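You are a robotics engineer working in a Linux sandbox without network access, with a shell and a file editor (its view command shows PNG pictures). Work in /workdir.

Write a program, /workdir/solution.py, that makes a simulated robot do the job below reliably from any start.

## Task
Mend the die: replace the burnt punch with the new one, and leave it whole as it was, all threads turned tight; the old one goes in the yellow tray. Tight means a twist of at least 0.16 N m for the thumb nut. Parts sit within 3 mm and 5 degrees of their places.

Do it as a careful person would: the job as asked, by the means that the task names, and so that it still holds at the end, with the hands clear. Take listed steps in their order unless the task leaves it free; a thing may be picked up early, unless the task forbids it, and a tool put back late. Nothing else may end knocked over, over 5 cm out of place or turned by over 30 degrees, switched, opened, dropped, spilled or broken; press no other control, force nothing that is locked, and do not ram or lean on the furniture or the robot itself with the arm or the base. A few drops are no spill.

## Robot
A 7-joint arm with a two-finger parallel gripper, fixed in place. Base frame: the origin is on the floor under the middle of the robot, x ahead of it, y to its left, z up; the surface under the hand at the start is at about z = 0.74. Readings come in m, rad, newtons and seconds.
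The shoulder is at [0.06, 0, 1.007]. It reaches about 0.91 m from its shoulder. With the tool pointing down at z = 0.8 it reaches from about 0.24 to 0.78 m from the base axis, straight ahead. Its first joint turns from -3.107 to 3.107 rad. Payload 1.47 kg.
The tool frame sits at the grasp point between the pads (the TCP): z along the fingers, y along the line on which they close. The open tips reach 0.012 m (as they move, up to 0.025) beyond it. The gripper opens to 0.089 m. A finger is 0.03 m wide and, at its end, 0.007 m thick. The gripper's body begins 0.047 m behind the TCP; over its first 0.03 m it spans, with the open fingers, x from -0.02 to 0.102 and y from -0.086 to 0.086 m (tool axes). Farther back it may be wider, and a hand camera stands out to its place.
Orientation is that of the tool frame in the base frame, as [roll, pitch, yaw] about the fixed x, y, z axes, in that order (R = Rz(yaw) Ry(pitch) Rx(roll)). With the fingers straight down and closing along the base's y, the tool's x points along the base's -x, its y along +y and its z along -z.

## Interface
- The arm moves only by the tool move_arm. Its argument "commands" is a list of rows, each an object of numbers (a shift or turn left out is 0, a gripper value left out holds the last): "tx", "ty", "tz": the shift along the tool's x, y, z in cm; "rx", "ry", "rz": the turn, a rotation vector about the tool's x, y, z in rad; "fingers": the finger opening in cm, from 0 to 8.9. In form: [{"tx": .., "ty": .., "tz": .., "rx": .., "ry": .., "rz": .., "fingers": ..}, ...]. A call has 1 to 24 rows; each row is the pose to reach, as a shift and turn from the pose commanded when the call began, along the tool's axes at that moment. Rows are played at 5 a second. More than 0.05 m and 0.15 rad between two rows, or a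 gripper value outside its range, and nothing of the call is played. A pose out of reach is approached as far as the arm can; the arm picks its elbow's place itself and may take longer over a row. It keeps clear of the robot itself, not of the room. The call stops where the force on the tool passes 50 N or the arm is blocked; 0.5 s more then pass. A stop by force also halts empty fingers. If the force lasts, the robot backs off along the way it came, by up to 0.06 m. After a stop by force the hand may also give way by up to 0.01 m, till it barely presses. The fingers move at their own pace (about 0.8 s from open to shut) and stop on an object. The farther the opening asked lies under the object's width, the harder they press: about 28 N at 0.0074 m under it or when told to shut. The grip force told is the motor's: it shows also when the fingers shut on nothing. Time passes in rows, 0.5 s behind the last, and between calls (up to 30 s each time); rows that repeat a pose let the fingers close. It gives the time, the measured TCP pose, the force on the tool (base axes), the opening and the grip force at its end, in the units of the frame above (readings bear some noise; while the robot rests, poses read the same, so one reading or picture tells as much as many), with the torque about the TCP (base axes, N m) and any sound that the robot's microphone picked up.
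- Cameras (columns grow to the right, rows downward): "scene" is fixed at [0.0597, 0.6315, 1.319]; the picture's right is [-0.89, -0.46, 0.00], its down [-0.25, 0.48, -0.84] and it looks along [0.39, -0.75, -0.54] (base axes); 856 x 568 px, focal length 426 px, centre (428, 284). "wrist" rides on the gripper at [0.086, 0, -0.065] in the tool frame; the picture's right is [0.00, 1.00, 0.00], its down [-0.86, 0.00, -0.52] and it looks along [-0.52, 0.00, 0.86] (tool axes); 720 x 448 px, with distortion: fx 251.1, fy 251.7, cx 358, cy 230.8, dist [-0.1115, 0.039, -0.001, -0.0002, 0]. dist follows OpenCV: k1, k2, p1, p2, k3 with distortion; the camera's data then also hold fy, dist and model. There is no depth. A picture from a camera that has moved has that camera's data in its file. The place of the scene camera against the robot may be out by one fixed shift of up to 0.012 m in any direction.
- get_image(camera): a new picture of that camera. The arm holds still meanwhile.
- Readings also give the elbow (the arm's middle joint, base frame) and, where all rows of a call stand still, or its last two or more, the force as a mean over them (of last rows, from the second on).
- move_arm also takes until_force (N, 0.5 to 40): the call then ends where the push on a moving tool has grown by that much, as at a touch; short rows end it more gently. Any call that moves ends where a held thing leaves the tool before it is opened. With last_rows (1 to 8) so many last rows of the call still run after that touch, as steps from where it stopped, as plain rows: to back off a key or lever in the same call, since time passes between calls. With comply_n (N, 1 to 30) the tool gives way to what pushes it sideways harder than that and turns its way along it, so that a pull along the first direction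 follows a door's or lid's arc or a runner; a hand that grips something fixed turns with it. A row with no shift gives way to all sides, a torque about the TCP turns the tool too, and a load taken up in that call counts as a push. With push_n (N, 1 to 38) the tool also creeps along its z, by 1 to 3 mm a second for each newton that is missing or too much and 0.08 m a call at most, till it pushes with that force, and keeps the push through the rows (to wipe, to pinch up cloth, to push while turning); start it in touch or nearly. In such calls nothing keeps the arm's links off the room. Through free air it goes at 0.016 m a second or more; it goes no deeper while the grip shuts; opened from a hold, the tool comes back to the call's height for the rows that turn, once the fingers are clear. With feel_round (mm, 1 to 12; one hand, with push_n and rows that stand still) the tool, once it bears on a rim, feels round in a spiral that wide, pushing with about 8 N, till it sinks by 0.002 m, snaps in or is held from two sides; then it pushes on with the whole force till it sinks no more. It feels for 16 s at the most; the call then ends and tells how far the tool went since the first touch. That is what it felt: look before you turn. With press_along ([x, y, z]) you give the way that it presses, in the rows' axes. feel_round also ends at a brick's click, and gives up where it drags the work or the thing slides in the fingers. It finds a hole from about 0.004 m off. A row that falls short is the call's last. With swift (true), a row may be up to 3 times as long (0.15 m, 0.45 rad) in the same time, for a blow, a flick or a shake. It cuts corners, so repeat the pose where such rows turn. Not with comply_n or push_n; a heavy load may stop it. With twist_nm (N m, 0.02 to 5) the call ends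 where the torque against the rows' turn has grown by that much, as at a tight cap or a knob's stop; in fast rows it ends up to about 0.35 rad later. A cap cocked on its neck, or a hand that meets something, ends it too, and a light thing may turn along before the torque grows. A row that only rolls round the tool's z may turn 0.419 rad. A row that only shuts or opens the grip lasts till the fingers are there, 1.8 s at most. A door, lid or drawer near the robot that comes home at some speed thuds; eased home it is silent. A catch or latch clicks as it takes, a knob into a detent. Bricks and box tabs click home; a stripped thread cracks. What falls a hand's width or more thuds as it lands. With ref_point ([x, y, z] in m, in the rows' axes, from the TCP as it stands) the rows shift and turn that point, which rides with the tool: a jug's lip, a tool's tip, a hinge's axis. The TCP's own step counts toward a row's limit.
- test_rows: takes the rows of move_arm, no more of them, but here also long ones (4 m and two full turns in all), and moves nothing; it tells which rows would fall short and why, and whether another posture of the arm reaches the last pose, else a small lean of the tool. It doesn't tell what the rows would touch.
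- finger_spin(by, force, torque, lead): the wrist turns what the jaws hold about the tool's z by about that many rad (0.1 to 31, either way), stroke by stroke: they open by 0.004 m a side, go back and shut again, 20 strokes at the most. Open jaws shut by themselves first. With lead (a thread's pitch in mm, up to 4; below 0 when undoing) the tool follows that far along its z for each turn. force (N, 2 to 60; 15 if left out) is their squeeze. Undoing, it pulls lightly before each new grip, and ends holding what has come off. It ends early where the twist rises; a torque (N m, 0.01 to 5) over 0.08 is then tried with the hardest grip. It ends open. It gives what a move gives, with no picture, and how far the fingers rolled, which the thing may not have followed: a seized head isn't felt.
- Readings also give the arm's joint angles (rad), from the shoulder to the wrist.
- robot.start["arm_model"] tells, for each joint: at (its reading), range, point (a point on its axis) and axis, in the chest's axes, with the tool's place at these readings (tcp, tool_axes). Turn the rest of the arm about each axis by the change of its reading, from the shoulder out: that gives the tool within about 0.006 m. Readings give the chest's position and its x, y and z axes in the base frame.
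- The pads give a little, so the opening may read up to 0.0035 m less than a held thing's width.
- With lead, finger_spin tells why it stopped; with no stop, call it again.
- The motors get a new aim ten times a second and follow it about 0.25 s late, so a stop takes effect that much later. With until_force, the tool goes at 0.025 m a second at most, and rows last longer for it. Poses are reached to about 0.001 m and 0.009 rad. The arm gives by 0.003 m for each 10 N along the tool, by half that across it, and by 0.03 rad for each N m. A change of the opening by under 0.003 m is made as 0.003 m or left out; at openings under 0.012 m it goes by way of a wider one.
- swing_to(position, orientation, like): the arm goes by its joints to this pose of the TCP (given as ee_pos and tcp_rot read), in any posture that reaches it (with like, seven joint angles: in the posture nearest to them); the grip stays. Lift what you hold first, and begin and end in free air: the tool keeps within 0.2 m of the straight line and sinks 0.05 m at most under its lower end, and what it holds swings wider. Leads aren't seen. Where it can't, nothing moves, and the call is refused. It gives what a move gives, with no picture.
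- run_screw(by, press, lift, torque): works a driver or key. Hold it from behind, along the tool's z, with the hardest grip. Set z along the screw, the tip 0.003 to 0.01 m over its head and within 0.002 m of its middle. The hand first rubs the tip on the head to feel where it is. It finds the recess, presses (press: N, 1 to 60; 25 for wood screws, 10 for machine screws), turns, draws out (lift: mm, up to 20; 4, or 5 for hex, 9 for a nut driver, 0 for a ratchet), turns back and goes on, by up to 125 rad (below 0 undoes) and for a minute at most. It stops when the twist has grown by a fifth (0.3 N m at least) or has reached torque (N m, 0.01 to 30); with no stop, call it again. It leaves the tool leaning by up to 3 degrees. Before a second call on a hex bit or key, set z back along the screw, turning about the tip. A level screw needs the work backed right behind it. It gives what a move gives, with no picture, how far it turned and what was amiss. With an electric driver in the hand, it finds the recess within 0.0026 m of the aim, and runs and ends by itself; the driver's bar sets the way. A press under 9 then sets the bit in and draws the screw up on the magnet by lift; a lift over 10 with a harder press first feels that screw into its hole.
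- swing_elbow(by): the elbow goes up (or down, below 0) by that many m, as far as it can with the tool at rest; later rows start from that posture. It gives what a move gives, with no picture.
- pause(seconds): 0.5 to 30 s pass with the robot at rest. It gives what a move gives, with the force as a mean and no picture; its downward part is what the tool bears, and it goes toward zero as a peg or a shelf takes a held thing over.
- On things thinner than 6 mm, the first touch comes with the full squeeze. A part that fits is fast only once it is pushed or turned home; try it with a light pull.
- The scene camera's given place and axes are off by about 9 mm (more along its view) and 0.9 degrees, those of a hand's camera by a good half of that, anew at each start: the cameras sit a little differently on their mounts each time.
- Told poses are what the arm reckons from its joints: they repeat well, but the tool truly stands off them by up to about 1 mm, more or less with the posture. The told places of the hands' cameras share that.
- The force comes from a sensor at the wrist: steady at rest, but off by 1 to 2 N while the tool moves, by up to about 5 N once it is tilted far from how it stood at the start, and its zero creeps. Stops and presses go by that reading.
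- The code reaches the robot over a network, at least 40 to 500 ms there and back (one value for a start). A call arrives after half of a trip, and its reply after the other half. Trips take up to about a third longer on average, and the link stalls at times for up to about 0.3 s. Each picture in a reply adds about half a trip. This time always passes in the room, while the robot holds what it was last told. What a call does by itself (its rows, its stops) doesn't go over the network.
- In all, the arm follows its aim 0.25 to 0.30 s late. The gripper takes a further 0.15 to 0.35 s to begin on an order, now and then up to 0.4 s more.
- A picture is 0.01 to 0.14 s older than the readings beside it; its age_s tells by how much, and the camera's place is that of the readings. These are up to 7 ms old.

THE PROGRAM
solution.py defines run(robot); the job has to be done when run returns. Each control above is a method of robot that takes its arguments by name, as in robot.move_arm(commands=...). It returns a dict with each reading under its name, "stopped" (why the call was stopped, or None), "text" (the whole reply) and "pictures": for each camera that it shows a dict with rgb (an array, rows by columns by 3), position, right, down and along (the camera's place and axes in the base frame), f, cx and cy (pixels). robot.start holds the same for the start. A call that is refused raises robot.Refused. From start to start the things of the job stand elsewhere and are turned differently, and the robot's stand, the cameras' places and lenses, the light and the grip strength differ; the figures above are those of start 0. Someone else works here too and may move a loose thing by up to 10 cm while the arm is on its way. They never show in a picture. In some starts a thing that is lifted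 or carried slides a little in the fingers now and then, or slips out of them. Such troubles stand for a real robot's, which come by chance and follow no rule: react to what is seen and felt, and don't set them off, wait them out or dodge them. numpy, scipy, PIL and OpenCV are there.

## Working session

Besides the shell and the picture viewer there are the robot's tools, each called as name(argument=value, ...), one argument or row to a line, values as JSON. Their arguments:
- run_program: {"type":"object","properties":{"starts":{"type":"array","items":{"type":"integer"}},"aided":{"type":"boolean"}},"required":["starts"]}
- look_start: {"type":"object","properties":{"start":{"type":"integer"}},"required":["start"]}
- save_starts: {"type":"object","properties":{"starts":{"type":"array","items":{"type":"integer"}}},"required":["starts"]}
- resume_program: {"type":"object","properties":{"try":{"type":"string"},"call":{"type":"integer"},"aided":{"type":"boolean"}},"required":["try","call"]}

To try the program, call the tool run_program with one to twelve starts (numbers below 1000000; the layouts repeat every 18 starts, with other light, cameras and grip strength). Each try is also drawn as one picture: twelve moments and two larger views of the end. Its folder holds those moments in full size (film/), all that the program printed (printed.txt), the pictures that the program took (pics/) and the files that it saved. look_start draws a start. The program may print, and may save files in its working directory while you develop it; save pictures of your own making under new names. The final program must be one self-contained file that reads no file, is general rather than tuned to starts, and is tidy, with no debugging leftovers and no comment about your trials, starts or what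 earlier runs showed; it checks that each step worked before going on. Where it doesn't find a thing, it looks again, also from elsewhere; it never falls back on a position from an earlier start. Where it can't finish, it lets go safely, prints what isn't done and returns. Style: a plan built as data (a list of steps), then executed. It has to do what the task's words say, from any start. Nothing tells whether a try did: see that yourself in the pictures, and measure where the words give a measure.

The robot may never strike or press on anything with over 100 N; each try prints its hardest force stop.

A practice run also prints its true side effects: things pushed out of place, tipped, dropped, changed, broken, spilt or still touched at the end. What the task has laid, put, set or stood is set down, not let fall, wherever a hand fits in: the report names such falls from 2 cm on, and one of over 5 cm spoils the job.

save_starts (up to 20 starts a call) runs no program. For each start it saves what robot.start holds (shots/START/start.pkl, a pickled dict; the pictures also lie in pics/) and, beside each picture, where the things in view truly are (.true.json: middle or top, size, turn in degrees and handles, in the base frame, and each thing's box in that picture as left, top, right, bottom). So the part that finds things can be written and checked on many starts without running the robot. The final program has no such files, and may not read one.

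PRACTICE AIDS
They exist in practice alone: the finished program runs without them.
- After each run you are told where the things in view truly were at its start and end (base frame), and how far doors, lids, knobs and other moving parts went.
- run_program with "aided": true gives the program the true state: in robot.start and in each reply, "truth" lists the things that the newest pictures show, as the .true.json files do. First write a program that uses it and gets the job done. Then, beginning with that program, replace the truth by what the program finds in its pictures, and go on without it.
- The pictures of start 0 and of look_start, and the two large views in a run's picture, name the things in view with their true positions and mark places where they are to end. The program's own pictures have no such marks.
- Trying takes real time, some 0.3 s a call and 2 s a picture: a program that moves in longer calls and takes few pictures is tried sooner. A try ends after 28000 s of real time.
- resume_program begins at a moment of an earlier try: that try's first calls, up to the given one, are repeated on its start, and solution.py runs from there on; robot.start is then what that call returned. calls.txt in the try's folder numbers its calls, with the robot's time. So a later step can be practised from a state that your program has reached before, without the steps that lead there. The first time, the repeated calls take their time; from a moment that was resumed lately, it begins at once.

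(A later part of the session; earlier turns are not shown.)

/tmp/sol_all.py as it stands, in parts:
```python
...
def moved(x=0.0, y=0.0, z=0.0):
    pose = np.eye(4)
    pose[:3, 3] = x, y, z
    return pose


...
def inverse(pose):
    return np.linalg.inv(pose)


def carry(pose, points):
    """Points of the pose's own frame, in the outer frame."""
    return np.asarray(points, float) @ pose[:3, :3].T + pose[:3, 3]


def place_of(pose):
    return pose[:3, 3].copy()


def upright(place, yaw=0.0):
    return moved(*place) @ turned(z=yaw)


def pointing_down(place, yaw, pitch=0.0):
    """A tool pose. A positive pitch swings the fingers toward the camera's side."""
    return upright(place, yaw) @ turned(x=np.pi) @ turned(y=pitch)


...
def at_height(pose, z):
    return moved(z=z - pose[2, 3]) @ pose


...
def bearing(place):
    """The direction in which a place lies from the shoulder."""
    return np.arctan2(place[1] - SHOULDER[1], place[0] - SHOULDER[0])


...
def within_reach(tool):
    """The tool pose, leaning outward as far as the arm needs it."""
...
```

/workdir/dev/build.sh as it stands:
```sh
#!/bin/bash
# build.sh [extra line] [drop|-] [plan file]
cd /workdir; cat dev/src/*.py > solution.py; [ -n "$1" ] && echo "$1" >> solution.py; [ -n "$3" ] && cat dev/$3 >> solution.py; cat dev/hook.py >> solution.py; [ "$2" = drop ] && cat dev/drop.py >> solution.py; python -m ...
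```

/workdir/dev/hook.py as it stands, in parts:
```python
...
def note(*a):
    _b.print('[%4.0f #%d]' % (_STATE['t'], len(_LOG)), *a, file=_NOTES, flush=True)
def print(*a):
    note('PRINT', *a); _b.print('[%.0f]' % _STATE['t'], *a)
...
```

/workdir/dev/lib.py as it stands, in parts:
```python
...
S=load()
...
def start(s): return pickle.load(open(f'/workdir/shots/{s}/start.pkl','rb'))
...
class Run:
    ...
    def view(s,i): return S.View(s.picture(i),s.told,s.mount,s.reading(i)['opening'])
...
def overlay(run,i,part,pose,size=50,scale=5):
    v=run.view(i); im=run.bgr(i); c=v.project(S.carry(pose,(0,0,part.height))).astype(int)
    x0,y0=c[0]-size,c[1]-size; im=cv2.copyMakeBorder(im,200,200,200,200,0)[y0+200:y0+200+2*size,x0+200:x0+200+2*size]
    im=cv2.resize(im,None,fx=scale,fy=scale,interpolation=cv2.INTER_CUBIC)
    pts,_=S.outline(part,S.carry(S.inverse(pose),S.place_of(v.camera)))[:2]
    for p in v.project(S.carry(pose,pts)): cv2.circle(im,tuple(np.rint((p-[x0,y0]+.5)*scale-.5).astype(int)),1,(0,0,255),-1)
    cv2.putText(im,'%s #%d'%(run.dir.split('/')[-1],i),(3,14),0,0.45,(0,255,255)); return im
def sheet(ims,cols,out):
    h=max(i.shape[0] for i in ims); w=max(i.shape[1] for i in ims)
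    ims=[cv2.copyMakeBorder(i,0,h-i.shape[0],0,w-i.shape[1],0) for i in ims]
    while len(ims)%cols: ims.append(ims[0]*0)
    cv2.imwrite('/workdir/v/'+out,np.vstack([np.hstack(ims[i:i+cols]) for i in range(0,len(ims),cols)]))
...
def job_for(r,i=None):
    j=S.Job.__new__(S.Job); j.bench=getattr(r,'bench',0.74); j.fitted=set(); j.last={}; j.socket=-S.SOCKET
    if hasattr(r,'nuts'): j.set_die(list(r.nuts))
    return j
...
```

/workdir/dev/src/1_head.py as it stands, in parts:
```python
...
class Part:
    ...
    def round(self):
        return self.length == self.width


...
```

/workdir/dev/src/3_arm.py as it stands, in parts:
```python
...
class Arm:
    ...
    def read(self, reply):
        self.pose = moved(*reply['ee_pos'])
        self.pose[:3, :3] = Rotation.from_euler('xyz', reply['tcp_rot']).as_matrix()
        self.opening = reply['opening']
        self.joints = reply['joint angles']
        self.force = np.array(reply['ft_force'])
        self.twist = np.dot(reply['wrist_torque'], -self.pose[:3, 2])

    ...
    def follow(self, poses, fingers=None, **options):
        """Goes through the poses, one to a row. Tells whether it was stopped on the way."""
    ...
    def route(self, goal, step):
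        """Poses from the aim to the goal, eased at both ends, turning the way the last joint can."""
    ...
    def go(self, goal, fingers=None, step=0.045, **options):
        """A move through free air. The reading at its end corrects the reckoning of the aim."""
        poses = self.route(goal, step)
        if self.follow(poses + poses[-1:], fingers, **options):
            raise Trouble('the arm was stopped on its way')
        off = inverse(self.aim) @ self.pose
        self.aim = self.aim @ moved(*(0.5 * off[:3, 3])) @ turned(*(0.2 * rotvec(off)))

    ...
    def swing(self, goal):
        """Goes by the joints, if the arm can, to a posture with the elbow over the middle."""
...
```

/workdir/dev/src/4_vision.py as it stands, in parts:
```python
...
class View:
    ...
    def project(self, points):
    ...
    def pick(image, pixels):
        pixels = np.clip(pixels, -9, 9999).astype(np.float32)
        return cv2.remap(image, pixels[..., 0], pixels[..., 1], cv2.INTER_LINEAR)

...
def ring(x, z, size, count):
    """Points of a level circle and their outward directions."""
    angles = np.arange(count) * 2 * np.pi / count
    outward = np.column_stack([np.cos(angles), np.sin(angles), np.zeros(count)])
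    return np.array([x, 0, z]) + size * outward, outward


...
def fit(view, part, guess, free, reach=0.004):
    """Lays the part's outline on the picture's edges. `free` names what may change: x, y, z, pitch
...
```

```bash
cd /workdir/runs; for s in 12 15 0 8 2 13; do echo "--- $s"; sed -n '/== flip/,$p' 021_start$s/notes.txt | grep -E "tip_up|PRINT|TRUE|side fit|swing|REFUSED|STOP|HEARD" | cut -c1-150 | sed 's/  */ /g'; done; sed -n '/== flip/,$p' 021_start0/notes.txt | head -8 | cut -c1-220
```

```text
--- 12
[ 278 #121] tip_up thumb nut -> None [ 0.2 -0.05 0.04 2.54 -2.78 0.7 2.92]
[ 283 #123] TRUE ['thumb nut [0.019 0.01 0.157] tilt 90']
[ 318 #137] tip_up thumb nut(side) -> None [ 0.57 -0. -0.34 2.51 -2.8 0.71 2.93]
[ 324 #140] TRUE ['thumb nut [-0. 0.007 0.15 ] tilt 180']
[ 332 #144] side fit right thumb nut 0.36
[ 332 #144] side fit thumb nut(face) 0.79
[ 360 #156] tip_up thumb nut(face) -> None [ 0.83 -0.06 -0.59 2.54 -2.77 0.7 2.88]
[ 364 #158] TRUE ['thumb nut [0.003 0.009 0.157] tilt 90']
[ 371 #160] swing [0.5164 0.0773 1.0206]/[180. 0. 9.6] -> None [ 0.42 -0.05 -0.25 1.95 -0.01 1.24 0.02]
[ 401 #174] tip_up thumb nut(side) -> None [ 0.52 -0.01 -0.29 2.5 -2.8 0.69 2.92]
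[ 415 #181] side fit right thumb nut 0.79
[ 415 #181] side fit thumb nut(face) 0.69
[ 441 #192] PRINT The die is mended.
[ 445 #194] swing [0.6096 0.0022 1.0601]/[ 179.9 -0.2 -151.6] -> None [ 0.21 0.26 -0.25 1.45 0.07 1.44 2.6 ]
--- 15
[ 236 #107] tip_up thumb nut -> None [ 0.53 1.18 -1.32 2.22 -0.12 -0.78 1.22]
[ 241 #109] swing [ 0.5632 -0.3209 1.0135]/[180. 0. -32.5] -> None [-0.56 0.43 -0.01 1.34 0.01 1.37 -0.01]
[ 242 #111] TRUE ['thumb nut [-0. 0.01 0.156] tilt 90']
[ 258 #118] STOP stopped in row 8: the held thing left the tool; the commanded pose is now the measured one [0.6349, -0.3679, 0.9432]
[ 258 #118] PRINT start the right thumb nut: the right thumb nut slipped out of the fingers
[ 260 #120] TRUE ['thumb nut [0.002 0.007 0.157] tilt 90']
[ 291 #134] tip_up thumb nut(side) -> None [ 0.39 1.26 -1.04 2.09 0.45 -0.98 0.82]
[ 296 #136] swing [ 0.5697 -0.3271 1.0135]/[180. 0. -32.7] -> None [-0.56 0.47 -0.02 1.28 0.01 1.39 -0. ]
[ 298 #138] TRUE ['thumb nut [-0. 0.007 0.15 ] tilt 180']
[ 306 #142] side fit right thumb nut 0.49
[ 306 #142] side fit thumb nut(face) 0.76
[ 335 #154] tip_up thumb nut(face) -> None [ 0.42 0.93 -1.06 2.22 0.12 -0.79 0.76]
[ 340 #156] swing [ 0.5632 -0.3209 1.0135]/[180. 0. -32.5] -> None [-0.55 0.42 -0.02 1.35 0.01 1.36 -0. ]
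[ 342 #158] TRUE ['thumb nut [0.002 0.009 0.157] tilt 90']
[ 372 #172] tip_up thumb nut(side) -> None [ 0.39 1.25 -1.06 2.1 0.43 -0.97 0.84]
[ 377 #174] swing [ 0.5697 -0.3271 1.0135]/[180. 0. -32.7] -> None [-0.55 0.46 -0.02 1.29 0.01 1.39 -0.01]
[ 386 #180] side fit right thumb nut 0.77
[ 386 #180] side fit thumb nut(face) 0.76
[ 411 #191] PRINT The die is mended.
--- 0
[ 176 #86] swing [0.5534 0.0327 1.0134]/[180. 0. 3.8] -> None [-0.19 0.06 0.27 1.84 -0.02 1.25 0.01]
[ 196 #94] PRINT flip: the thumb nut is not where it was
[ 253 #118] tip_up thumb nut -> None [ 0.12 0.12 -0.43 2.36 -2.44 0.73 2.76]
[ 256 #120] TRUE ['thumb nut [0.005 0.009 0.157] tilt 90']
[ 285 #134] tip_up thumb nut(side) -> None [ 0.9 1.13 -1.33 2.49 0.09 -0.72 1.1 ]
[ 291 #136] swing [ 0.5292 -0.23 1.0134]/[180. 0. -26.1] -> None [-0.33 0.15 -0.13 1.72 0.02 1.27 -0.01]
[ 293 #138] TRUE ['thumb nut [-0. 0.008 0.15 ] tilt 180']
[ 300 #142] side fit right thumb nut 0.48
[ 300 #142] side fit thumb nut(face) 0.80
[ 324 #154] tip_up thumb nut(face) -> None [ 0.19 0.13 -0.5 2.37 -2.44 0.73 2.77]
[ 328 #156] TRUE ['thumb nut [0. 0.01 0.156] tilt 90']
[ 356 #170] tip_up thumb nut(side) -> None [ 0.85 1.01 -1.23 2.48 0.24 -0.74 0.89]
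[ 362 #172] swing [ 0.5292 -0.23 1.0134]/[180. 0. -26.1] -> None [-0.35 0.15 -0.11 1.72 0.02 1.26 -0.01]
[ 370 #178] side fit right thumb nut 0.77
[ 370 #178] side fit thumb nut(face) 0.68
[ 393 #189] PRINT The die is mended.
--- 8
[ 179 #85] swing [ 0.4655 -0.059 1.0131]/[180. 0. -8.3] -> None [-0.14 -0.23 0. 2.15 -0. 1.22 0. ]
[ 212 #100] STOP stopped in row 5: the held thing left the tool; the commanded pose is now the measured one [0.5386, -0.1022, 0.945]
[ 212 #100] HEARD ['heard: thud']
[ 212 #100] PRINT flip: the right thumb nut slipped out of the fingers
[ 231 #108] side fit right thumb nut 0.89
[ 231 #108] side fit thumb nut(face) 0.65
[ 275 #127] tip_up thumb nut -> None [ 0.5 1.06 -1.35 2.62 -0.15 -1.17 1.08]
[ 281 #129] swing [ 0.4275 -0.3119 1.0131]/[180. 0. -40.3] -> None [-0.46 0.01 -0.25 1.89 0. 1.23 0. ]
[ 282 #131] TRUE ['thumb nut [0.007 0.009 0.157] tilt 90']
[ 312 #145] tip_up thumb nut(side) -> None [ 0.44 0.97 -1.27 2.59 -0.12 -1.15 0.96]
[ 317 #147] swing [ 0.4339 -0.3182 1.0131]/[180. 0. -40.4] -> None [-0.6 0.04 -0.11 1.85 0. 1.24 -0. ]
[ 319 #149] TRUE ['thumb nut [ 0.001 -0.008 0.15 ] tilt 180']
[ 326 #153] side fit right thumb nut 0.41
[ 326 #153] side fit thumb nut(face) 0.76
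[ 352 #165] tip_up thumb nut(face) -> None [ 0.15 0.56 -0.86 2.63 0.05 -1.16 0.42]
[ 357 #167] swing [ 0.4275 -0.3119 1.0131]/[180. 0. -40.3] -> None [-0.66 0.01 -0.05 1.89 0. 1.24 0. ]
[ 358 #169] TRUE ['thumb nut [0.004 0.011 0.157] tilt 90']
[ 388 #183] tip_up thumb nut(side) -> None [ 0.13 0.58 -0.85 2.59 0.03 -1.14 0.44]
[ 393 #185] swing [ 0.4339 -0.3182 1.0131]/[180. 0. -40.4] -> None [-0.49 0.05 -0.22 1.85 0.01 1.24 -0.01]
[ 402 #191] side fit right thumb nut 0.76
[ 402 #191] side fit thumb nut(face) 0.65
[ 425 #202] PRINT The die is mended.
[ 428 #204] swing [ 0.4315 -0.4304 1.0601]/[180. -0. 159.] -> None [-0.79 0.33 -0.09 1.36 0.03 1.46 2.63]
--- 2
[ 245 #105] tip_up thumb nut -> None [ 0.48 0.13 0.12 2.36 -2.3 0.82 2.64]
[ 249 #107] TRUE ['thumb nut [0.003 0.009 0.156] tilt 90']
[ 282 #121] tip_up thumb nut(side) -> None [ 0.94 0.17 -0.36 2.31 -2.3 0.76 2.69]
[ 287 #124] TRUE ['thumb nut [0. 0.007 0.149] tilt 180']
[ 296 #128] side fit right thumb nut 0.35
[ 296 #128] side fit thumb nut(face) 0.77
[ 323 #140] tip_up thumb nut(face) -> None [ 1.88 1.51 -1.62 2.47 -0.48 -0.63 1.9 ]
[ 329 #142] swing [0.5304 0.206 1.0137]/[180. 0. 23.6] -> None [ 0.59 0.12 -0.18 1.76 0.02 1.26 -0.01]
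[ 330 #144] TRUE ['thumb nut [-0.001 0.009 0.155] tilt 90']
[ 363 #158] tip_up thumb nut(side) -> None [ 1.33 0.22 -0.77 2.3 -2.3 0.7 2.76]
[ 368 #160] swing [0.5392 0.2065 1.0137]/[180. 0. 23.3] -> None [ 0.38 0.15 0.03 1.73 -0.01 1.26 0.01]
[ 378 #166] side fit right thumb nut 0.82
[ 378 #166] side fit thumb nut(face) 0.62
[ 403 #177] PRINT The die is mended.
--- 13
[ 220 #104] tip_up thumb nut -> None [ 1.41 0.48 -0.88 2.05 -2.17 0.53 2.78]
[ 225 #106] swing [0.5812 0.252 1.0125]/[180. 0. 25.8] -> None [ 0.47 0.36 -0.02 1.45 0.01 1.34 -0.01]
[ 227 #108] TRUE ['thumb nut [0.005 0.009 0.158] tilt 90']
[ 256 #122] tip_up thumb nut(side) -> None [ 1.76 1.86 -1.65 2.19 -0.39 -0.48 2.19]
[ 261 #124] swing [0.59 0.2524 1.0125]/[180. 0. 25.5] -> None [ 0.44 0.38 0. 1.41 -0. 1.34 -0. ]
[ 262 #126] TRUE ['thumb nut [0.002 0.008 0.151] tilt 180']
[ 269 #130] side fit right thumb nut 0.48
[ 269 #130] side fit thumb nut(face) 0.88
[ 298 #142] tip_up thumb nut(face) -> None [ 1.76 1.54 -1.66 2.17 -0.73 -0.51 2.18]
[ 303 #144] swing [0.5812 0.252 1.0125]/[180. 0. 25.8] -> None [ 0.45 0.36 -0. 1.45 0. 1.34 -0. ]
[ 304 #146] TRUE ['thumb nut [0.005 0.01 0.158] tilt 90']
[ 344 #162] tip_up thumb nut(side) -> None [ 1.74 1.4 -1.5 2.21 -0.34 -0.45 1.72]
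[ 349 #164] swing [0.59 0.2524 1.0125]/[180. 0. 25.5] -> None [ 0.44 0.39 0. 1.4 -0. 1.35 0. ]
[ 351 #166] TRUE ['thumb nut [0.003 0.008 0.151] tilt 180']
[ 358 #170] side fit right thumb nut 0.39
[ 358 #170] side fit thumb nut(face) 0.83
[ 386 #182] tip_up thumb nut(face) -> None [ 1.75 1.56 -1.66 2.18 -0.7 -0.52 2.17]
[ 391 #184] swing [0.5812 0.252 1.0125]/[180. 0. 25.8] -> None [ 0.46 0.36 -0.02 1.44 0. 1.34 -0. ]
[ 393 #186] TRUE ['thumb nut [0.004 0.01 0.158] tilt 90']
[ 422 #200] tip_up thumb nut(side) -> None [ 1.76 1.85 -1.65 2.2 -0.38 -0.49 2.17]
[ 428 #202] swing [0.59 0.2524 1.0125]/[180. 0. 25.5] -> None [ 0.44 0.39 0. 1.4 0. 1.35 -0. ]
[ 436 #208] side fit right thumb nut 0.86
[ 436 #208] side fit thumb nut(face) 0.67
[ 459 #219] PRINT The die is mended.
[ 172 #84] == flip
[ 176 #86]    swing [0.5534 0.0327 1.0134]/[180.    0.    3.8] -> None [-0.19  0.06  0.27  1.84 -0.02  1.25  0.01]
[ 178 #88]    sight right thumb nut -> [<right thumb nut [0.6402 0.0386 0.7404]/[0. 0. 0.] 2.20>, <thumb nut(side) [0.6452 0.0354 0.7404]/[  0.   0. 152.] 0.80>] 
[ 182 #90]    sight right thumb nut -> [<right thumb nut [0.6397 0.0382 0.7404]/[0. 0. 0.] 2.19>, <thumb nut(side) [0.6342 0.0356 0.7404]/[ 0.  0. 28.] 0.79>] 
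[ 182 #90]    find right thumb nut -> <right thumb nut [0.6397 0.0382 0.7404]/[0. 0. 0.] 2.19> 
[ 182 #90]    best_hold <thumb nut [0.6397 0.0382 0.7404]/[0. 0. 0.] 2.19> -> [0.6306 0.0434 0.7693]/[180.   14.3 150. ] 
[ 196 #94] PRINT flip: the thumb nut is not where it was
[ 205 #98]    sight right thumb nut -> [<right thumb nut [0.6948 0.0773 0.7404]/[0. 0. 0.] 2.20>, <thumb nut(side) [0.6922 0.0772 0.7404]/[  0.   0. 176.] 0.90>] 
```

View /workdir/runs/021_start15/film.png

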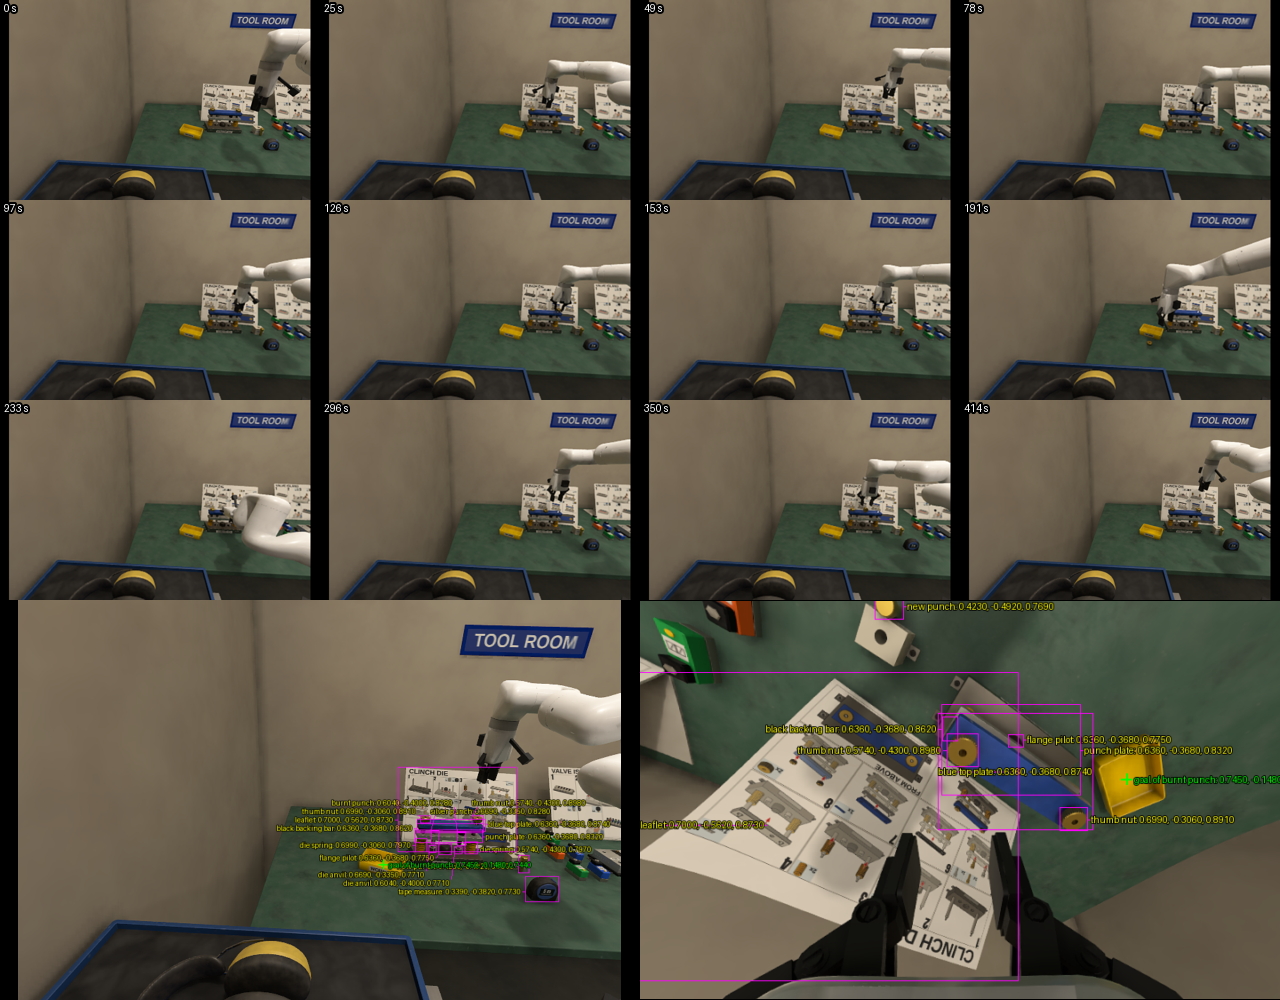

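```bash
cd /workdir/dev; cat > t.py <<'E'
from lib import *
import re
ims=[]
for name in ('021_start15','021_start13','021_start12','021_start8','021_start0','021_start2'):
    r=Run(name)
    for m in re.finditer(r'#(\d+)\]    side_up -> <(.*?) \[(.*?)\]/',r.txt):
        i=int(m[1])-1; pose=S.upright(np.array(m[3].split(),float)); v=r.view(i)
        eye=S.place_of(v.camera)-S.carry(pose,(0,0,0.018))
        rim,met=S.fit(v,S.replace(S.NUT,holes=()),pose,'x y')
        pts,out=S.ring(0,0.018,0.004,32)
        print(name,i,m[2],'angle %.0f dist %.3f'%(np.degrees(np.arctan2(np.hypot(*eye[:2]),eye[2])),np.linalg.norm(eye)),'rim met %.2f'%met,'rim shift toward camera %.1f'%(1000*(S.place_of(rim)-S.place_of(pose))[:2]@eye[:2]/np.hypot(*eye[:2])))
        ims.append(overlay(r,i,S.NUT,S.fit(v,S.NUT,pose,'x y')[0],38,3))
sheet(ims,7,'p.png')
E
python t.py; sed -n '/#144/,/#168/p' ../runs/021_start13/notes.txt | cut -c1-200
```

```text
021_start15 141 thumb nut(face) angle 32 dist 0.165 rim met 0.86 rim shift toward camera 3.1
021_start15 179 right thumb nut angle 32 dist 0.164 rim met 0.85 rim shift toward camera 0.3
021_start13 129 thumb nut(face) angle 33 dist 0.164 rim met 0.80 rim shift toward camera 3.4
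021_start13 169 thumb nut(face) angle 34 dist 0.164 rim met 0.86 rim shift toward camera 4.1
021_start13 207 right thumb nut angle 33 dist 0.164 rim met 0.94 rim shift toward camera 0.1
021_start12 143 thumb nut(face) angle 32 dist 0.169 rim met 0.86 rim shift toward camera 3.5
021_start12 180 right thumb nut angle 33 dist 0.169 rim met 0.94 rim shift toward camera 0.5
021_start8 107 right thumb nut angle 33 dist 0.162 rim met 0.97 rim shift toward camera 0.6
021_start8 152 thumb nut(face) angle 33 dist 0.162 rim met 0.88 rim shift toward camera 3.7
021_start8 190 right thumb nut angle 33 dist 0.162 rim met 0.91 rim shift toward camera 0.5
021_start0 141 thumb nut(face) angle 34 dist 0.160 rim met 0.76 rim shift toward camera 3.2
021_start0 177 right thumb nut angle 34 dist 0.160 rim met 0.91 rim shift toward camera 0.2
021_start2 127 thumb nut(face) angle 35 dist 0.157 rim met 0.85 rim shift toward camera 3.6
021_start2 165 right thumb nut angle 35 dist 0.157 rim met 0.91 rim shift toward camera 0.3
[ 303 #144]    swing [0.5812 0.252  1.0125]/[180.    0.   25.8] -> None [ 0.45  0.36 -0.    1.45  0.    1.34 -0.  ]
[ 304 #146]       TRUE ['thumb nut [0.005 0.01  0.158] tilt 90']
[ 304 #146]    sight right thumb nut -> [<right thumb nut [0.6524 0.2925 0.8805]/[0. 0. 0.] 1.45>, <thumb nut(side) [0.6497 0.2924 0.8805]/[0. 0. 4.] 0.92>] 
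[ 309 #148]    sight right thumb nut -> [<thumb nut(side) [0.6509 0.294  0.8805]/[  0.   0. 176.] 0.96>] 
[ 309 #148]    find right thumb nut -> <thumb nut(side) [0.6509 0.294  0.8805]/[  0.   0. 176.] 0.96> 
[ 309 #148]    best_hold <thumb nut(side) [0.6509 0.294  0.8805]/[  0.   0. 176.] 0.96> -> [0.6374 0.2949 0.9089]/[180.   14.3 176. ] 
[ 334 #157]    bring -> [0.6651 0.2894 0.9093]/[180.   14.1  -0.1] [-0.006   0.      0.0312]/[180.   14.1   0. ]
[ 343 #161]    release -> None z 0.9022
[ 344 #162]    tip_up thumb nut(side) -> None [ 1.74  1.4  -1.5   2.21 -0.34 -0.45  1.72]
[ 349 #164]    swing [0.59   0.2524 1.0125]/[180.    0.   25.5] -> None [ 0.44  0.39  0.    1.4  -0.    1.35  0.  ]
[ 351 #166]       TRUE ['thumb nut [0.003 0.008 0.151] tilt 180']
[ 351 #166]    sight right thumb nut -> [<right thumb nut [0.6529 0.291  0.8805]/[0. 0. 0.] 1.60>, <thumb nut(side) [0.6512 0.2939 0.8805]/[  0.   0. 100.] 0.73>] 
[ 355 #168]    sight right thumb nut -> [<right thumb nut [0.6517 0.2908 0.8805]/[0. 0. 0.] 1.90>] 
```

View /workdir/v/p.png

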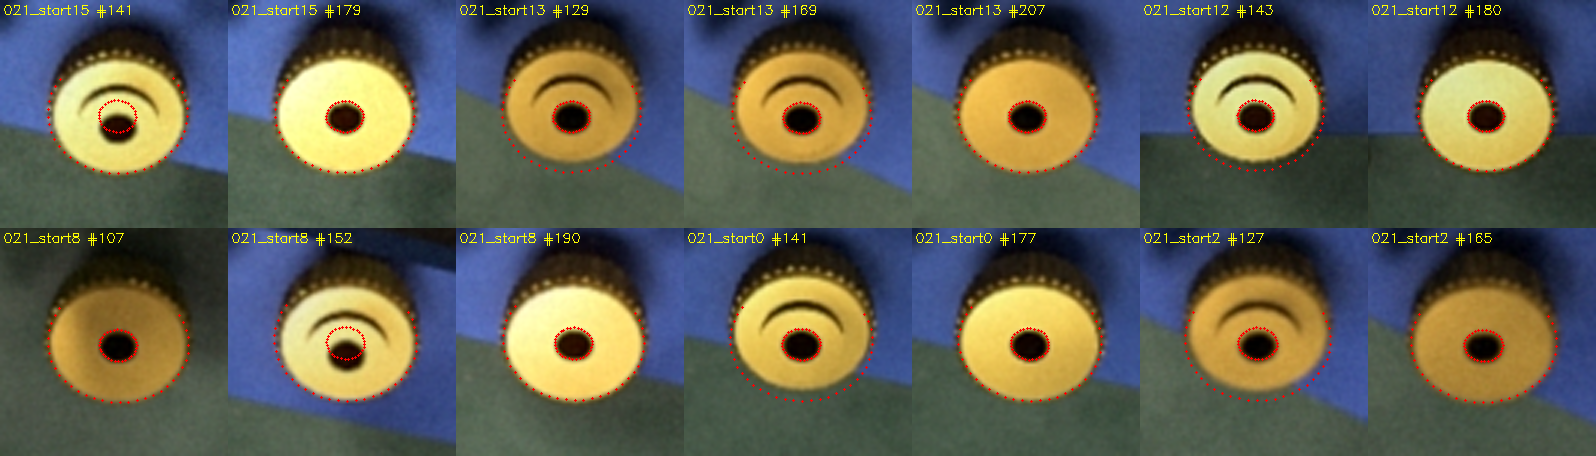

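```bash
cd /workdir/dev; cat > t.py <<'E'
from lib import *
import re
for name in sorted(glob.glob('/workdir/runs/021_*')+glob.glob('/workdir/runs/020_*')):
    name=name.split('/')[-1]; r=Run(name); out=[]
    for m in re.finditer(r'#(\d+)\]    side_up -> <(.*?) \[(.*?)\]/',r.txt):
        i=int(m[1])-1; pose=S.upright(np.array(m[3].split(),float)); v=r.view(i)
        rim,met=S.fit(v,S.replace(S.NUT,holes=()),pose,'x y')
        eye=S.carry(S.inverse(rim),S.place_of(v.camera)); way=np.append(eye[:2]/np.hypot(*eye[:2]),0)
        line=S.carry(rim,np.outer(np.linspace(0.0035,0.012,18),way)+(0,0,S.HEAD))
        shade=v.pick(v.brightness,v.project(line[None]))[0]
        d=np.min(shade/np.minimum(np.maximum.accumulate(shade),np.maximum.accumulate(shade[::-1])[::-1]))
        out.append('%s %.2f'%('F' if 'face' in m[2] else 'U',d))
    o2=[]
    for m in re.finditer(r'#(\d+)\]    find right thumb nut -> <thumb nut\(side\) \[(.*?)\]/\[(.*?)\]',r.txt):
        i=int(m[1])-1; pose=S.upright(np.array(m[2].split(),float),np.radians(np.array(m[3].split(),float)[2])); v=r.view(i)
        x=np.linspace(-0.018,0.018,37); c=[]
        for ys in ((-0.004,0,0.004),(-0.013,-0.0115,0.0115,0.013)):
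            g=sum(v.pick(v.colour['gold'],v.project(S.carry(pose,[[(a,y,0.024) for a in x]])))[0] for y in ys)
            c.append(g@x/g.sum())
        die=job_for(r).die
        hub=pose[:3,0]*np.sign(c[0]-c[1])
        o2.append('%.1f(%s)'%(1000*(c[0]-c[1]),'in' if hub@die[:3,1]>0 else 'OUT'))
    print(name,' '.join(out),'|',' '.join(o2))
E
python t.py
cat > planB.py <<'E'

def _tip_test(job):
    t = {x['name']: x for x in job.robot.start['truth'] if 'centre' in x}
    c = np.array(t['blue top plate']['centre']); arm = job.arm
    yaw0 = round((bearing(c) + 0.2) / (np.pi / 4)) * np.pi / 4 if c[1] < 0 else 0.0
    if c[1] < 0: yaw0 = -np.pi / 4
    z = 0.74 + 0.20
    for label, yaw, how, p0 in (('radial cart', bearing(c), 'c', -0.25), ('radial swing', bearing(c), 's', -0.25), ('perp swing', yaw0, 's', -0.25), ('radial cart0', bearing(c), 'c', 0.0), ('radial swing0', bearing(c), 's', 0.0)):
        up = within_reach(pointing_down((c[0], c[1], z), yaw, p0)); level = pointing_down((c[0], c[1], z), yaw, p0 + np.pi / 2) @ moved(z=-0.015)
        arm.go(at_height(arm.aim, 1.05)); arm.swing(within_reach(at_height(up, 1.03))); arm.go(up)
        note(label, 'start', np.round(arm.joints, 2))
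        try:
            if how == 'c':
                poses = arm.route(level, 0.045)
                for k in range(0, len(poses), 4):
                    s = arm.follow(poses[k:k + 4]); note('    ', s, np.round(arm.joints, 2))
            else:
                arm.read(job.robot.swing_to(position=place_of(level).tolist(), like=[float(bearing(c)), 0.8, 0, 2.2, 0, -1.2, 0], orientation=Rotation.from_matrix(level[:3, :3]).as_euler('xyz').tolist()))
                arm.aim = arm.pose
                note('    ', np.round(arm.joints, 2))
        except (Trouble, job.robot.Refused) as e:
            note('    failed', e)
PLAN = [('tip', _tip_test)]
E
./build.sh "" - planB.py
```

```text
020_start0 U 1.00 U 1.00 U 1.00 U 1.00 U 1.00 U 0.99 F 0.31 F 0.30 | -1.8(OUT) -1.8(OUT) -2.0(OUT) -1.8(OUT) -0.5(OUT) 0.0(in)
020_start12  | 1.7(OUT) 1.8(OUT) 1.8(OUT) 1.9(OUT) 1.7(OUT) 1.9(OUT) 1.9(OUT) 1.9(OUT) 1.9(OUT) 1.9(OUT) 1.8(OUT) 1.8(OUT) 1.9(OUT) 1.9(OUT) 1.8(OUT)
020_start15  | -1.8(OUT) -1.9(OUT) -1.8(OUT) -1.8(OUT) -1.7(OUT) -1.7(OUT) -1.7(OUT) -1.9(OUT)
020_start8 F 0.41 F 0.54 | -1.8(OUT) -1.6(OUT) -1.9(OUT) -2.0(OUT) 1.9(in) 2.3(in) 2.0(in) 1.9(in) 1.8(in) 1.7(in) 1.1(in)
021_start0 F 0.24 U 1.00 | -1.8(OUT) 1.8(in)
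021_start12 F 0.30 U 0.99 | 1.8(OUT) 2.0(in)
021_start13 F 0.35 F 0.35 U 1.00 | 1.8(OUT) 1.7(in) -1.8(in)
021_start15 F 0.33 U 1.00 | -1.8(OUT) -1.4(OUT) 1.9(in)
021_start2 F 0.39 U 1.00 | -1.8(OUT) 1.8(in)
021_start8 U 0.99 F 0.34 U 1.00 | -1.2(OUT) 2.0(in)
1368 solution.py
```

run_program(
  starts=[13,12,15],
  aided=true,
)

```text
start 13: the program ran to its end; ended at 61 s after 29 calls; force stops 0; side effects: none; picture: runs/022_start13/film.png
truly, at the start (base frame, m): flange pilot middle [0.66, 0.29, 0.775], turned -90.0 degrees; punch plate middle [0.66, 0.29, 0.832], turned -90.0 degrees; black backing bar middle [0.66, 0.29, 0.862], turned -90.0 degrees; blue top plate middle [0.66, 0.29, 0.874], turned -90.0 degrees; silver punch middle [0.66, 0.336, 0.828], turned -90.0 degrees; new punch middle [0.671, 0.076, 0.769], turned 135.0 degrees; die anvil middle [0.66, 0.336, 0.771], turned -90.0 degrees; die spring middle [0.66, 0.378, 0.797], turned -90.0 degrees; die anvil middle [0.66, 0.244, 0.771], turned -90.0 degrees; die spring middle [0.66, 0.202, 0.797], turned -90.0 degrees; thumb nut middle [0.66, 0.378, 0.891], turned -90.0 degrees; thumb nut middle [0.66, 0.202, 0.891], turned -90.0 degrees; burnt punch middle [0.66, 0.244, 0.828], turned -90.0 degrees; yellow tray top [0.647, 0.573, 0.744], turned -105.0 degrees
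truly, at the end (base frame, m): flange pilot middle [0.66, 0.29, 0.775], turned -90.0 degrees; punch plate middle [0.66, 0.29, 0.832], turned -90.0 degrees; black backing bar middle [0.66, 0.29, 0.862], turned -90.0 degrees; blue top plate middle [0.659, 0.29, 0.874], turned -90.0 degrees; silver punch middle [0.66, 0.336, 0.828], turned -90.0 degrees; new punch middle [0.671, 0.076, 0.769], turned 135.0 degrees; die anvil middle [0.66, 0.336, 0.771], turned -90.0 degrees; die spring middle [0.66, 0.378, 0.798], turned -90.0 degrees; die anvil middle [0.66, 0.244, 0.771], turned -90.0 degrees; die spring middle [0.66, 0.202, 0.798], turned -90.0 degrees; thumb nut middle [0.66, 0.378, 0.891], turned -90.0 degrees; thumb nut middle [0.66, 0.202, 0.891], turned -90.0 degrees; burnt punch middle [0.66, 0.244, 0.828], turned -90.0 degrees; yellow tray top [0.647, 0.573, 0.744], turned -105.0 degrees; leaflet middle [0.919, 0.295, 0.873], turned -99.0 degrees; tape measure middle [0.46, 0.07, 0.773], turned -91.0 degrees
[58] The die is mended.

start 12: the program ran to its end; ended at 73 s after 29 calls; force stops 0; side effects: none; picture: runs/022_start12/film.png
truly, at the start (base frame, m): flange pilot middle [0.61, 0.09, 0.775], turned -90.0 degrees; punch plate middle [0.61, 0.09, 0.832], turned -90.0 degrees; black backing bar middle [0.61, 0.09, 0.862], turned -90.0 degrees; blue top plate middle [0.61, 0.09, 0.874], turned -90.0 degrees; silver punch middle [0.61, 0.136, 0.828], turned -90.0 degrees; new punch middle [0.482, 0.154, 0.769], turned 135.0 degrees; die anvil middle [0.61, 0.136, 0.771], turned -90.0 degrees; die spring middle [0.61, 0.178, 0.797], turned -90.0 degrees; die anvil middle [0.61, 0.044, 0.771], turned -90.0 degrees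; die spring middle [0.61, 0.002, 0.797], turned -90.0 degrees; thumb nut middle [0.61, 0.178, 0.891], turned -90.0 degrees; thumb nut middle [0.61, 0.002, 0.891], turned -90.0 degrees; burnt punch middle [0.61, 0.044, 0.828], turned -90.0 degrees; yellow tray top [0.543, 0.329, 0.744], turned -86.0 degrees; yellow tray middle [0.543, 0.329, 0.757], turned -86.0 degrees
truly, at the end (base frame, m): flange pilot middle [0.61, 0.09, 0.775], turned -90.0 degrees; punch plate middle [0.61, 0.09, 0.832], turned -90.0 degrees; black backing bar middle [0.61, 0.09, 0.862], turned -90.0 degrees; blue top plate middle [0.61, 0.09, 0.874], turned -90.0 degrees; silver punch middle [0.61, 0.136, 0.828], turned -90.0 degrees; new punch middle [0.482, 0.154, 0.769], turned 135.0 degrees; die anvil middle [0.61, 0.136, 0.771], turned -90.0 degrees; die spring middle [0.61, 0.178, 0.797], turned -90.0 degrees; die anvil middle [0.61, 0.044, 0.771], turned -90.0 degrees; die spring middle [0.61, 0.002, 0.797], turned -90.0 degrees; thumb nut middle [0.61, 0.178, 0.891], turned -85.0 degrees; thumb nut middle [0.61, 0.002, 0.891], turned -90.0 degrees; burnt punch middle [0.61, 0.044, 0.828], turned -90.0 degrees; yellow tray top [0.543, 0.329, 0.744], turned -86.0 degrees; leaflet middle [0.885, 0.212, 0.873], turned -84.0 degrees; yellow tray middle [0.543, 0.329, 0.757], turned -86.0 degrees
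[65] The die is mended.

start 15: the program ran to its end; ended at 62 s after 29 calls; force stops 1, the hardest at 50 N; side effects: none; picture: runs/022_start15/film.png
truly, at the start (base frame, m): flange pilot middle [0.636, -0.368, 0.775], turned -135.0 degrees; punch plate middle [0.636, -0.368, 0.832], turned -135.0 degrees; black backing bar middle [0.636, -0.368, 0.862], turned -135.0 degrees; blue top plate middle [0.636, -0.368, 0.874], turned -135.0 degrees; silver punch middle [0.669, -0.335, 0.828], turned -135.0 degrees; new punch middle [0.423, -0.492, 0.769], turned 71.0 degrees; die anvil middle [0.669, -0.335, 0.771], turned -135.0 degrees; die spring middle [0.699, -0.306, 0.797], turned -135.0 degrees; die anvil middle [0.604, -0.4, 0.771], turned -135.0 degrees; die spring middle [0.574, -0.43, 0.797], turned -135.0 degrees; thumb nut middle [0.699, -0.306, 0.891], turned -135.0 degrees; thumb nut middle [0.574, -0.43, 0.891], turned -135.0 degrees; burnt punch middle [0.604, -0.4, 0.828], turned -135.0 degrees; yellow tray top [0.745, -0.148, 0.744], turned -159.0 degrees; tape measure middle [0.339, -0.382, 0.773], turned -136.0 degrees
truly, at the end (base frame, m): flange pilot middle [0.636, -0.368, 0.775], turned -135.0 degrees; punch plate middle [0.636, -0.368, 0.832], turned -135.0 degrees; black backing bar middle [0.636, -0.368, 0.862], turned -135.0 degrees; blue top plate middle [0.636, -0.369, 0.874], turned -135.0 degrees; silver punch middle [0.669, -0.335, 0.828], turned -135.0 degrees; new punch middle [0.423, -0.492, 0.769], turned 71.0 degrees; die anvil middle [0.669, -0.335, 0.771], turned -135.0 degrees; die spring middle [0.699, -0.306, 0.797], turned -135.0 degrees; die anvil middle [0.604, -0.4, 0.771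], turned -135.0 degrees; die spring middle [0.574, -0.43, 0.797], turned -135.0 degrees; thumb nut middle [0.699, -0.306, 0.891], turned -135.0 degrees; thumb nut middle [0.574, -0.43, 0.891], turned -135.0 degrees; burnt punch middle [0.604, -0.4, 0.828], turned -135.0 degrees; yellow tray middle [0.745, -0.148, 0.757], turned -159.0 degrees; leaflet middle [0.7, -0.562, 0.873], turned -141.0 degrees; tape measure middle [0.339, -0.382, 0.773], turned -136.0 degrees
[57] The die is mended.
```

```bash
cd /workdir/runs; for s in 13 12 15; do echo "--- $s"; cat 022_start$s/notes.txt | grep -v "  swing" | cut -c1-260 | sed 's/  */ /g'; done
```

```text
--- 13
[ 0 #1] == tip
[ 6 #4] radial cart start [0.45 0.91 0. 0.74 0. 1.57 0. ]
[ 8 #5] False [ 0.44 0.49 0. 1.54 0. 0.85 -0. ]
[ 10 #6] False [ 0.44 0.32 0.01 2.05 -0. 0.03 0. ]
[ 11 #7] False [ 0.44 0.48 0.01 2.23 -0. -0.77 -0. ]
[ 12 #8] False [ 0.44 0.57 0.01 2.22 -0. -0.96 -0. ]
[ 19 #11] radial swing start [ 0.45 0.92 0. 0.73 -0. 1.58 -0. ]
[ 23 #12] [ 0.6 0.57 -0.18 2.22 -0.04 -0.96 0.11]
[ 29 #15] perp swing start [0.37 0.92 0.11 0.75 0.01 1.57 0.43]
[ 33 #16] [ 0.28 0.81 0.62 1.89 0.83 -1.24 -0.71]
[ 40 #19] radial cart0 start [ 0.44 0.76 0.02 1.02 -0.01 1.36 0. ]
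[ 42 #20] False [ 0.44 0.44 0.02 1.64 -0.01 0.72 0.01]
[ 44 #21] False [ 0.43 0.34 0.02 2.08 -0.02 -0.06 0.01]
[ 45 #22] False [ 0.44 0.52 0. 2.22 -0.01 -0.83 0. ]
[ 46 #23] False [ 0.44 0.78 0. 2.11 -0.01 -1.32 0. ]
[ 54 #26] radial swing0 start [ 0.43 0.76 0.04 1.02 -0.02 1.36 0.01]
[ 58 #27] [ 1.37 1.44 -1.26 2.14 0.18 -1.22 1.22]
[ 58 #27] PRINT The die is mended.
[ 58 #27] == withdraw
[ 61 #30] real time 50
--- 12
[ 0 #1] == tip
[ 7 #4] radial cart start [ 0.17 0.54 -0.01 1.35 0. 1.51 -0.01]
[ 9 #5] False [ 0.18 0.24 -0.01 1.84 0. 0.99 0. ]
[ 11 #6] False [ 0.18 0.02 -0.01 2.32 -0.02 0.27 0.02]
[ 13 #7] False [ 0.2 0.1 -0.04 2.6 -0. -0.54 0. ]
[ 14 #8] False [ 0.27 0.38 -0.12 2.61 -0. -1.17 0.04]
[ 22 #11] radial swing start [ 0.13 0.54 0.04 1.35 -0.02 1.5 0.01]
[ 26 #12] [ 0.38 0.39 -0.24 2.61 -0.03 -1.17 0.1 ]
[ 34 #15] perp swing start [ 0.16 0.54 -0.02 1.35 0.04 1.5 0.13]
[ 38 #16] [ 0.12 0.41 0.22 2.58 0.36 -1.2 -0.15]
[ 46 #19] radial cart0 start [ 0.15 0.31 0.01 1.72 -0. 1.11 0.01]
[ 48 #20] False [0.15 0.1 0.01 2.12 0. 0.59 0. ]
[ 50 #21] False [ 0.16 0.03 0. 2.5 0.02 -0.17 -0.02]
[ 51 #22] False [ 0.24 0.31 -0.08 2.62 -0.01 -1.02 0.03]
[ 53 #23] False [ 0.23 0.66 -0.07 2.49 0.01 -1.58 0.04]
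[ 61 #26] radial swing0 start [ 0.16 0.31 0.01 1.72 -0. 1.12 0. ]
[ 65 #27] [-0.98 1.57 1.31 2.54 -0.24 -1.42 -1.43]
[ 65 #27] PRINT The die is mended.
[ 65 #27] == withdraw
[ 73 #30] real time 58
--- 15
[ 0 #1] == tip
[ 6 #4] radial cart start [-0.56 0.91 -0.02 0.76 0.01 1.49 -0. ]
[ 8 #5] False [-0.55 0.52 -0.02 1.52 0.01 0.79 -0. ]
[ 10 #6] False [-0.55 0.37 -0.02 2. 0.02 0.01 -0.01]
[ 11 #7] False [-0.56 0.53 -0.01 2.16 0. -0.75 0. ]
[ 12 #8] False [-0.56 0.6 -0.01 2.15 0.01 -0.93 0. ]
[ 19 #11] radial swing start [-0.55 0.92 -0.04 0.75 0.03 1.5 -0.01]
[ 23 #12] [-0.78 0.62 0.26 2.15 0.05 -0.93 -0.18]
[ 30 #15] perp swing start [-0.59 0.92 0.01 0.74 0.05 1.51 0.19]
[ 33 #16] [-0.2 0.64 -0.24 2.1 0.44 -0.89 -0.04]
[ 40 #19] radial cart0 start [-0.56 0.87 -0.02 0.84 0.02 1.44 -0.01]
[ 42 #20] False [-0.55 0.5 -0.03 1.55 0.02 0.76 -0.01]
[ 44 #21] False [-0.56 0.38 0. 2.01 0.04 -0.03 -0.04]
[ 45 #22] False [-0.61 0.56 0.05 2.15 0.02 -0.8 -0.03]
[ 47 #23] False [-0.6 0.81 0.04 2.04 -0. -1.27 -0.03]
[ 54 #26] radial swing0 start [-0.56 0.88 -0.03 0.82 0.02 1.45 -0.01]
[ 57 #27] STOP the force on the tool passed its limit at 50 N (the readings are from after the stop); the commanded pose is now the measured one [0.6197, -0.2873, 0.8916]
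[ 57 #27] [ 0.52 0.89 -1.07 1.65 0.11 0.85 1.05]
[ 57 #27] PRINT The die is mended.
[ 57 #27] == withdraw
[ 62 #30] real time 49
```

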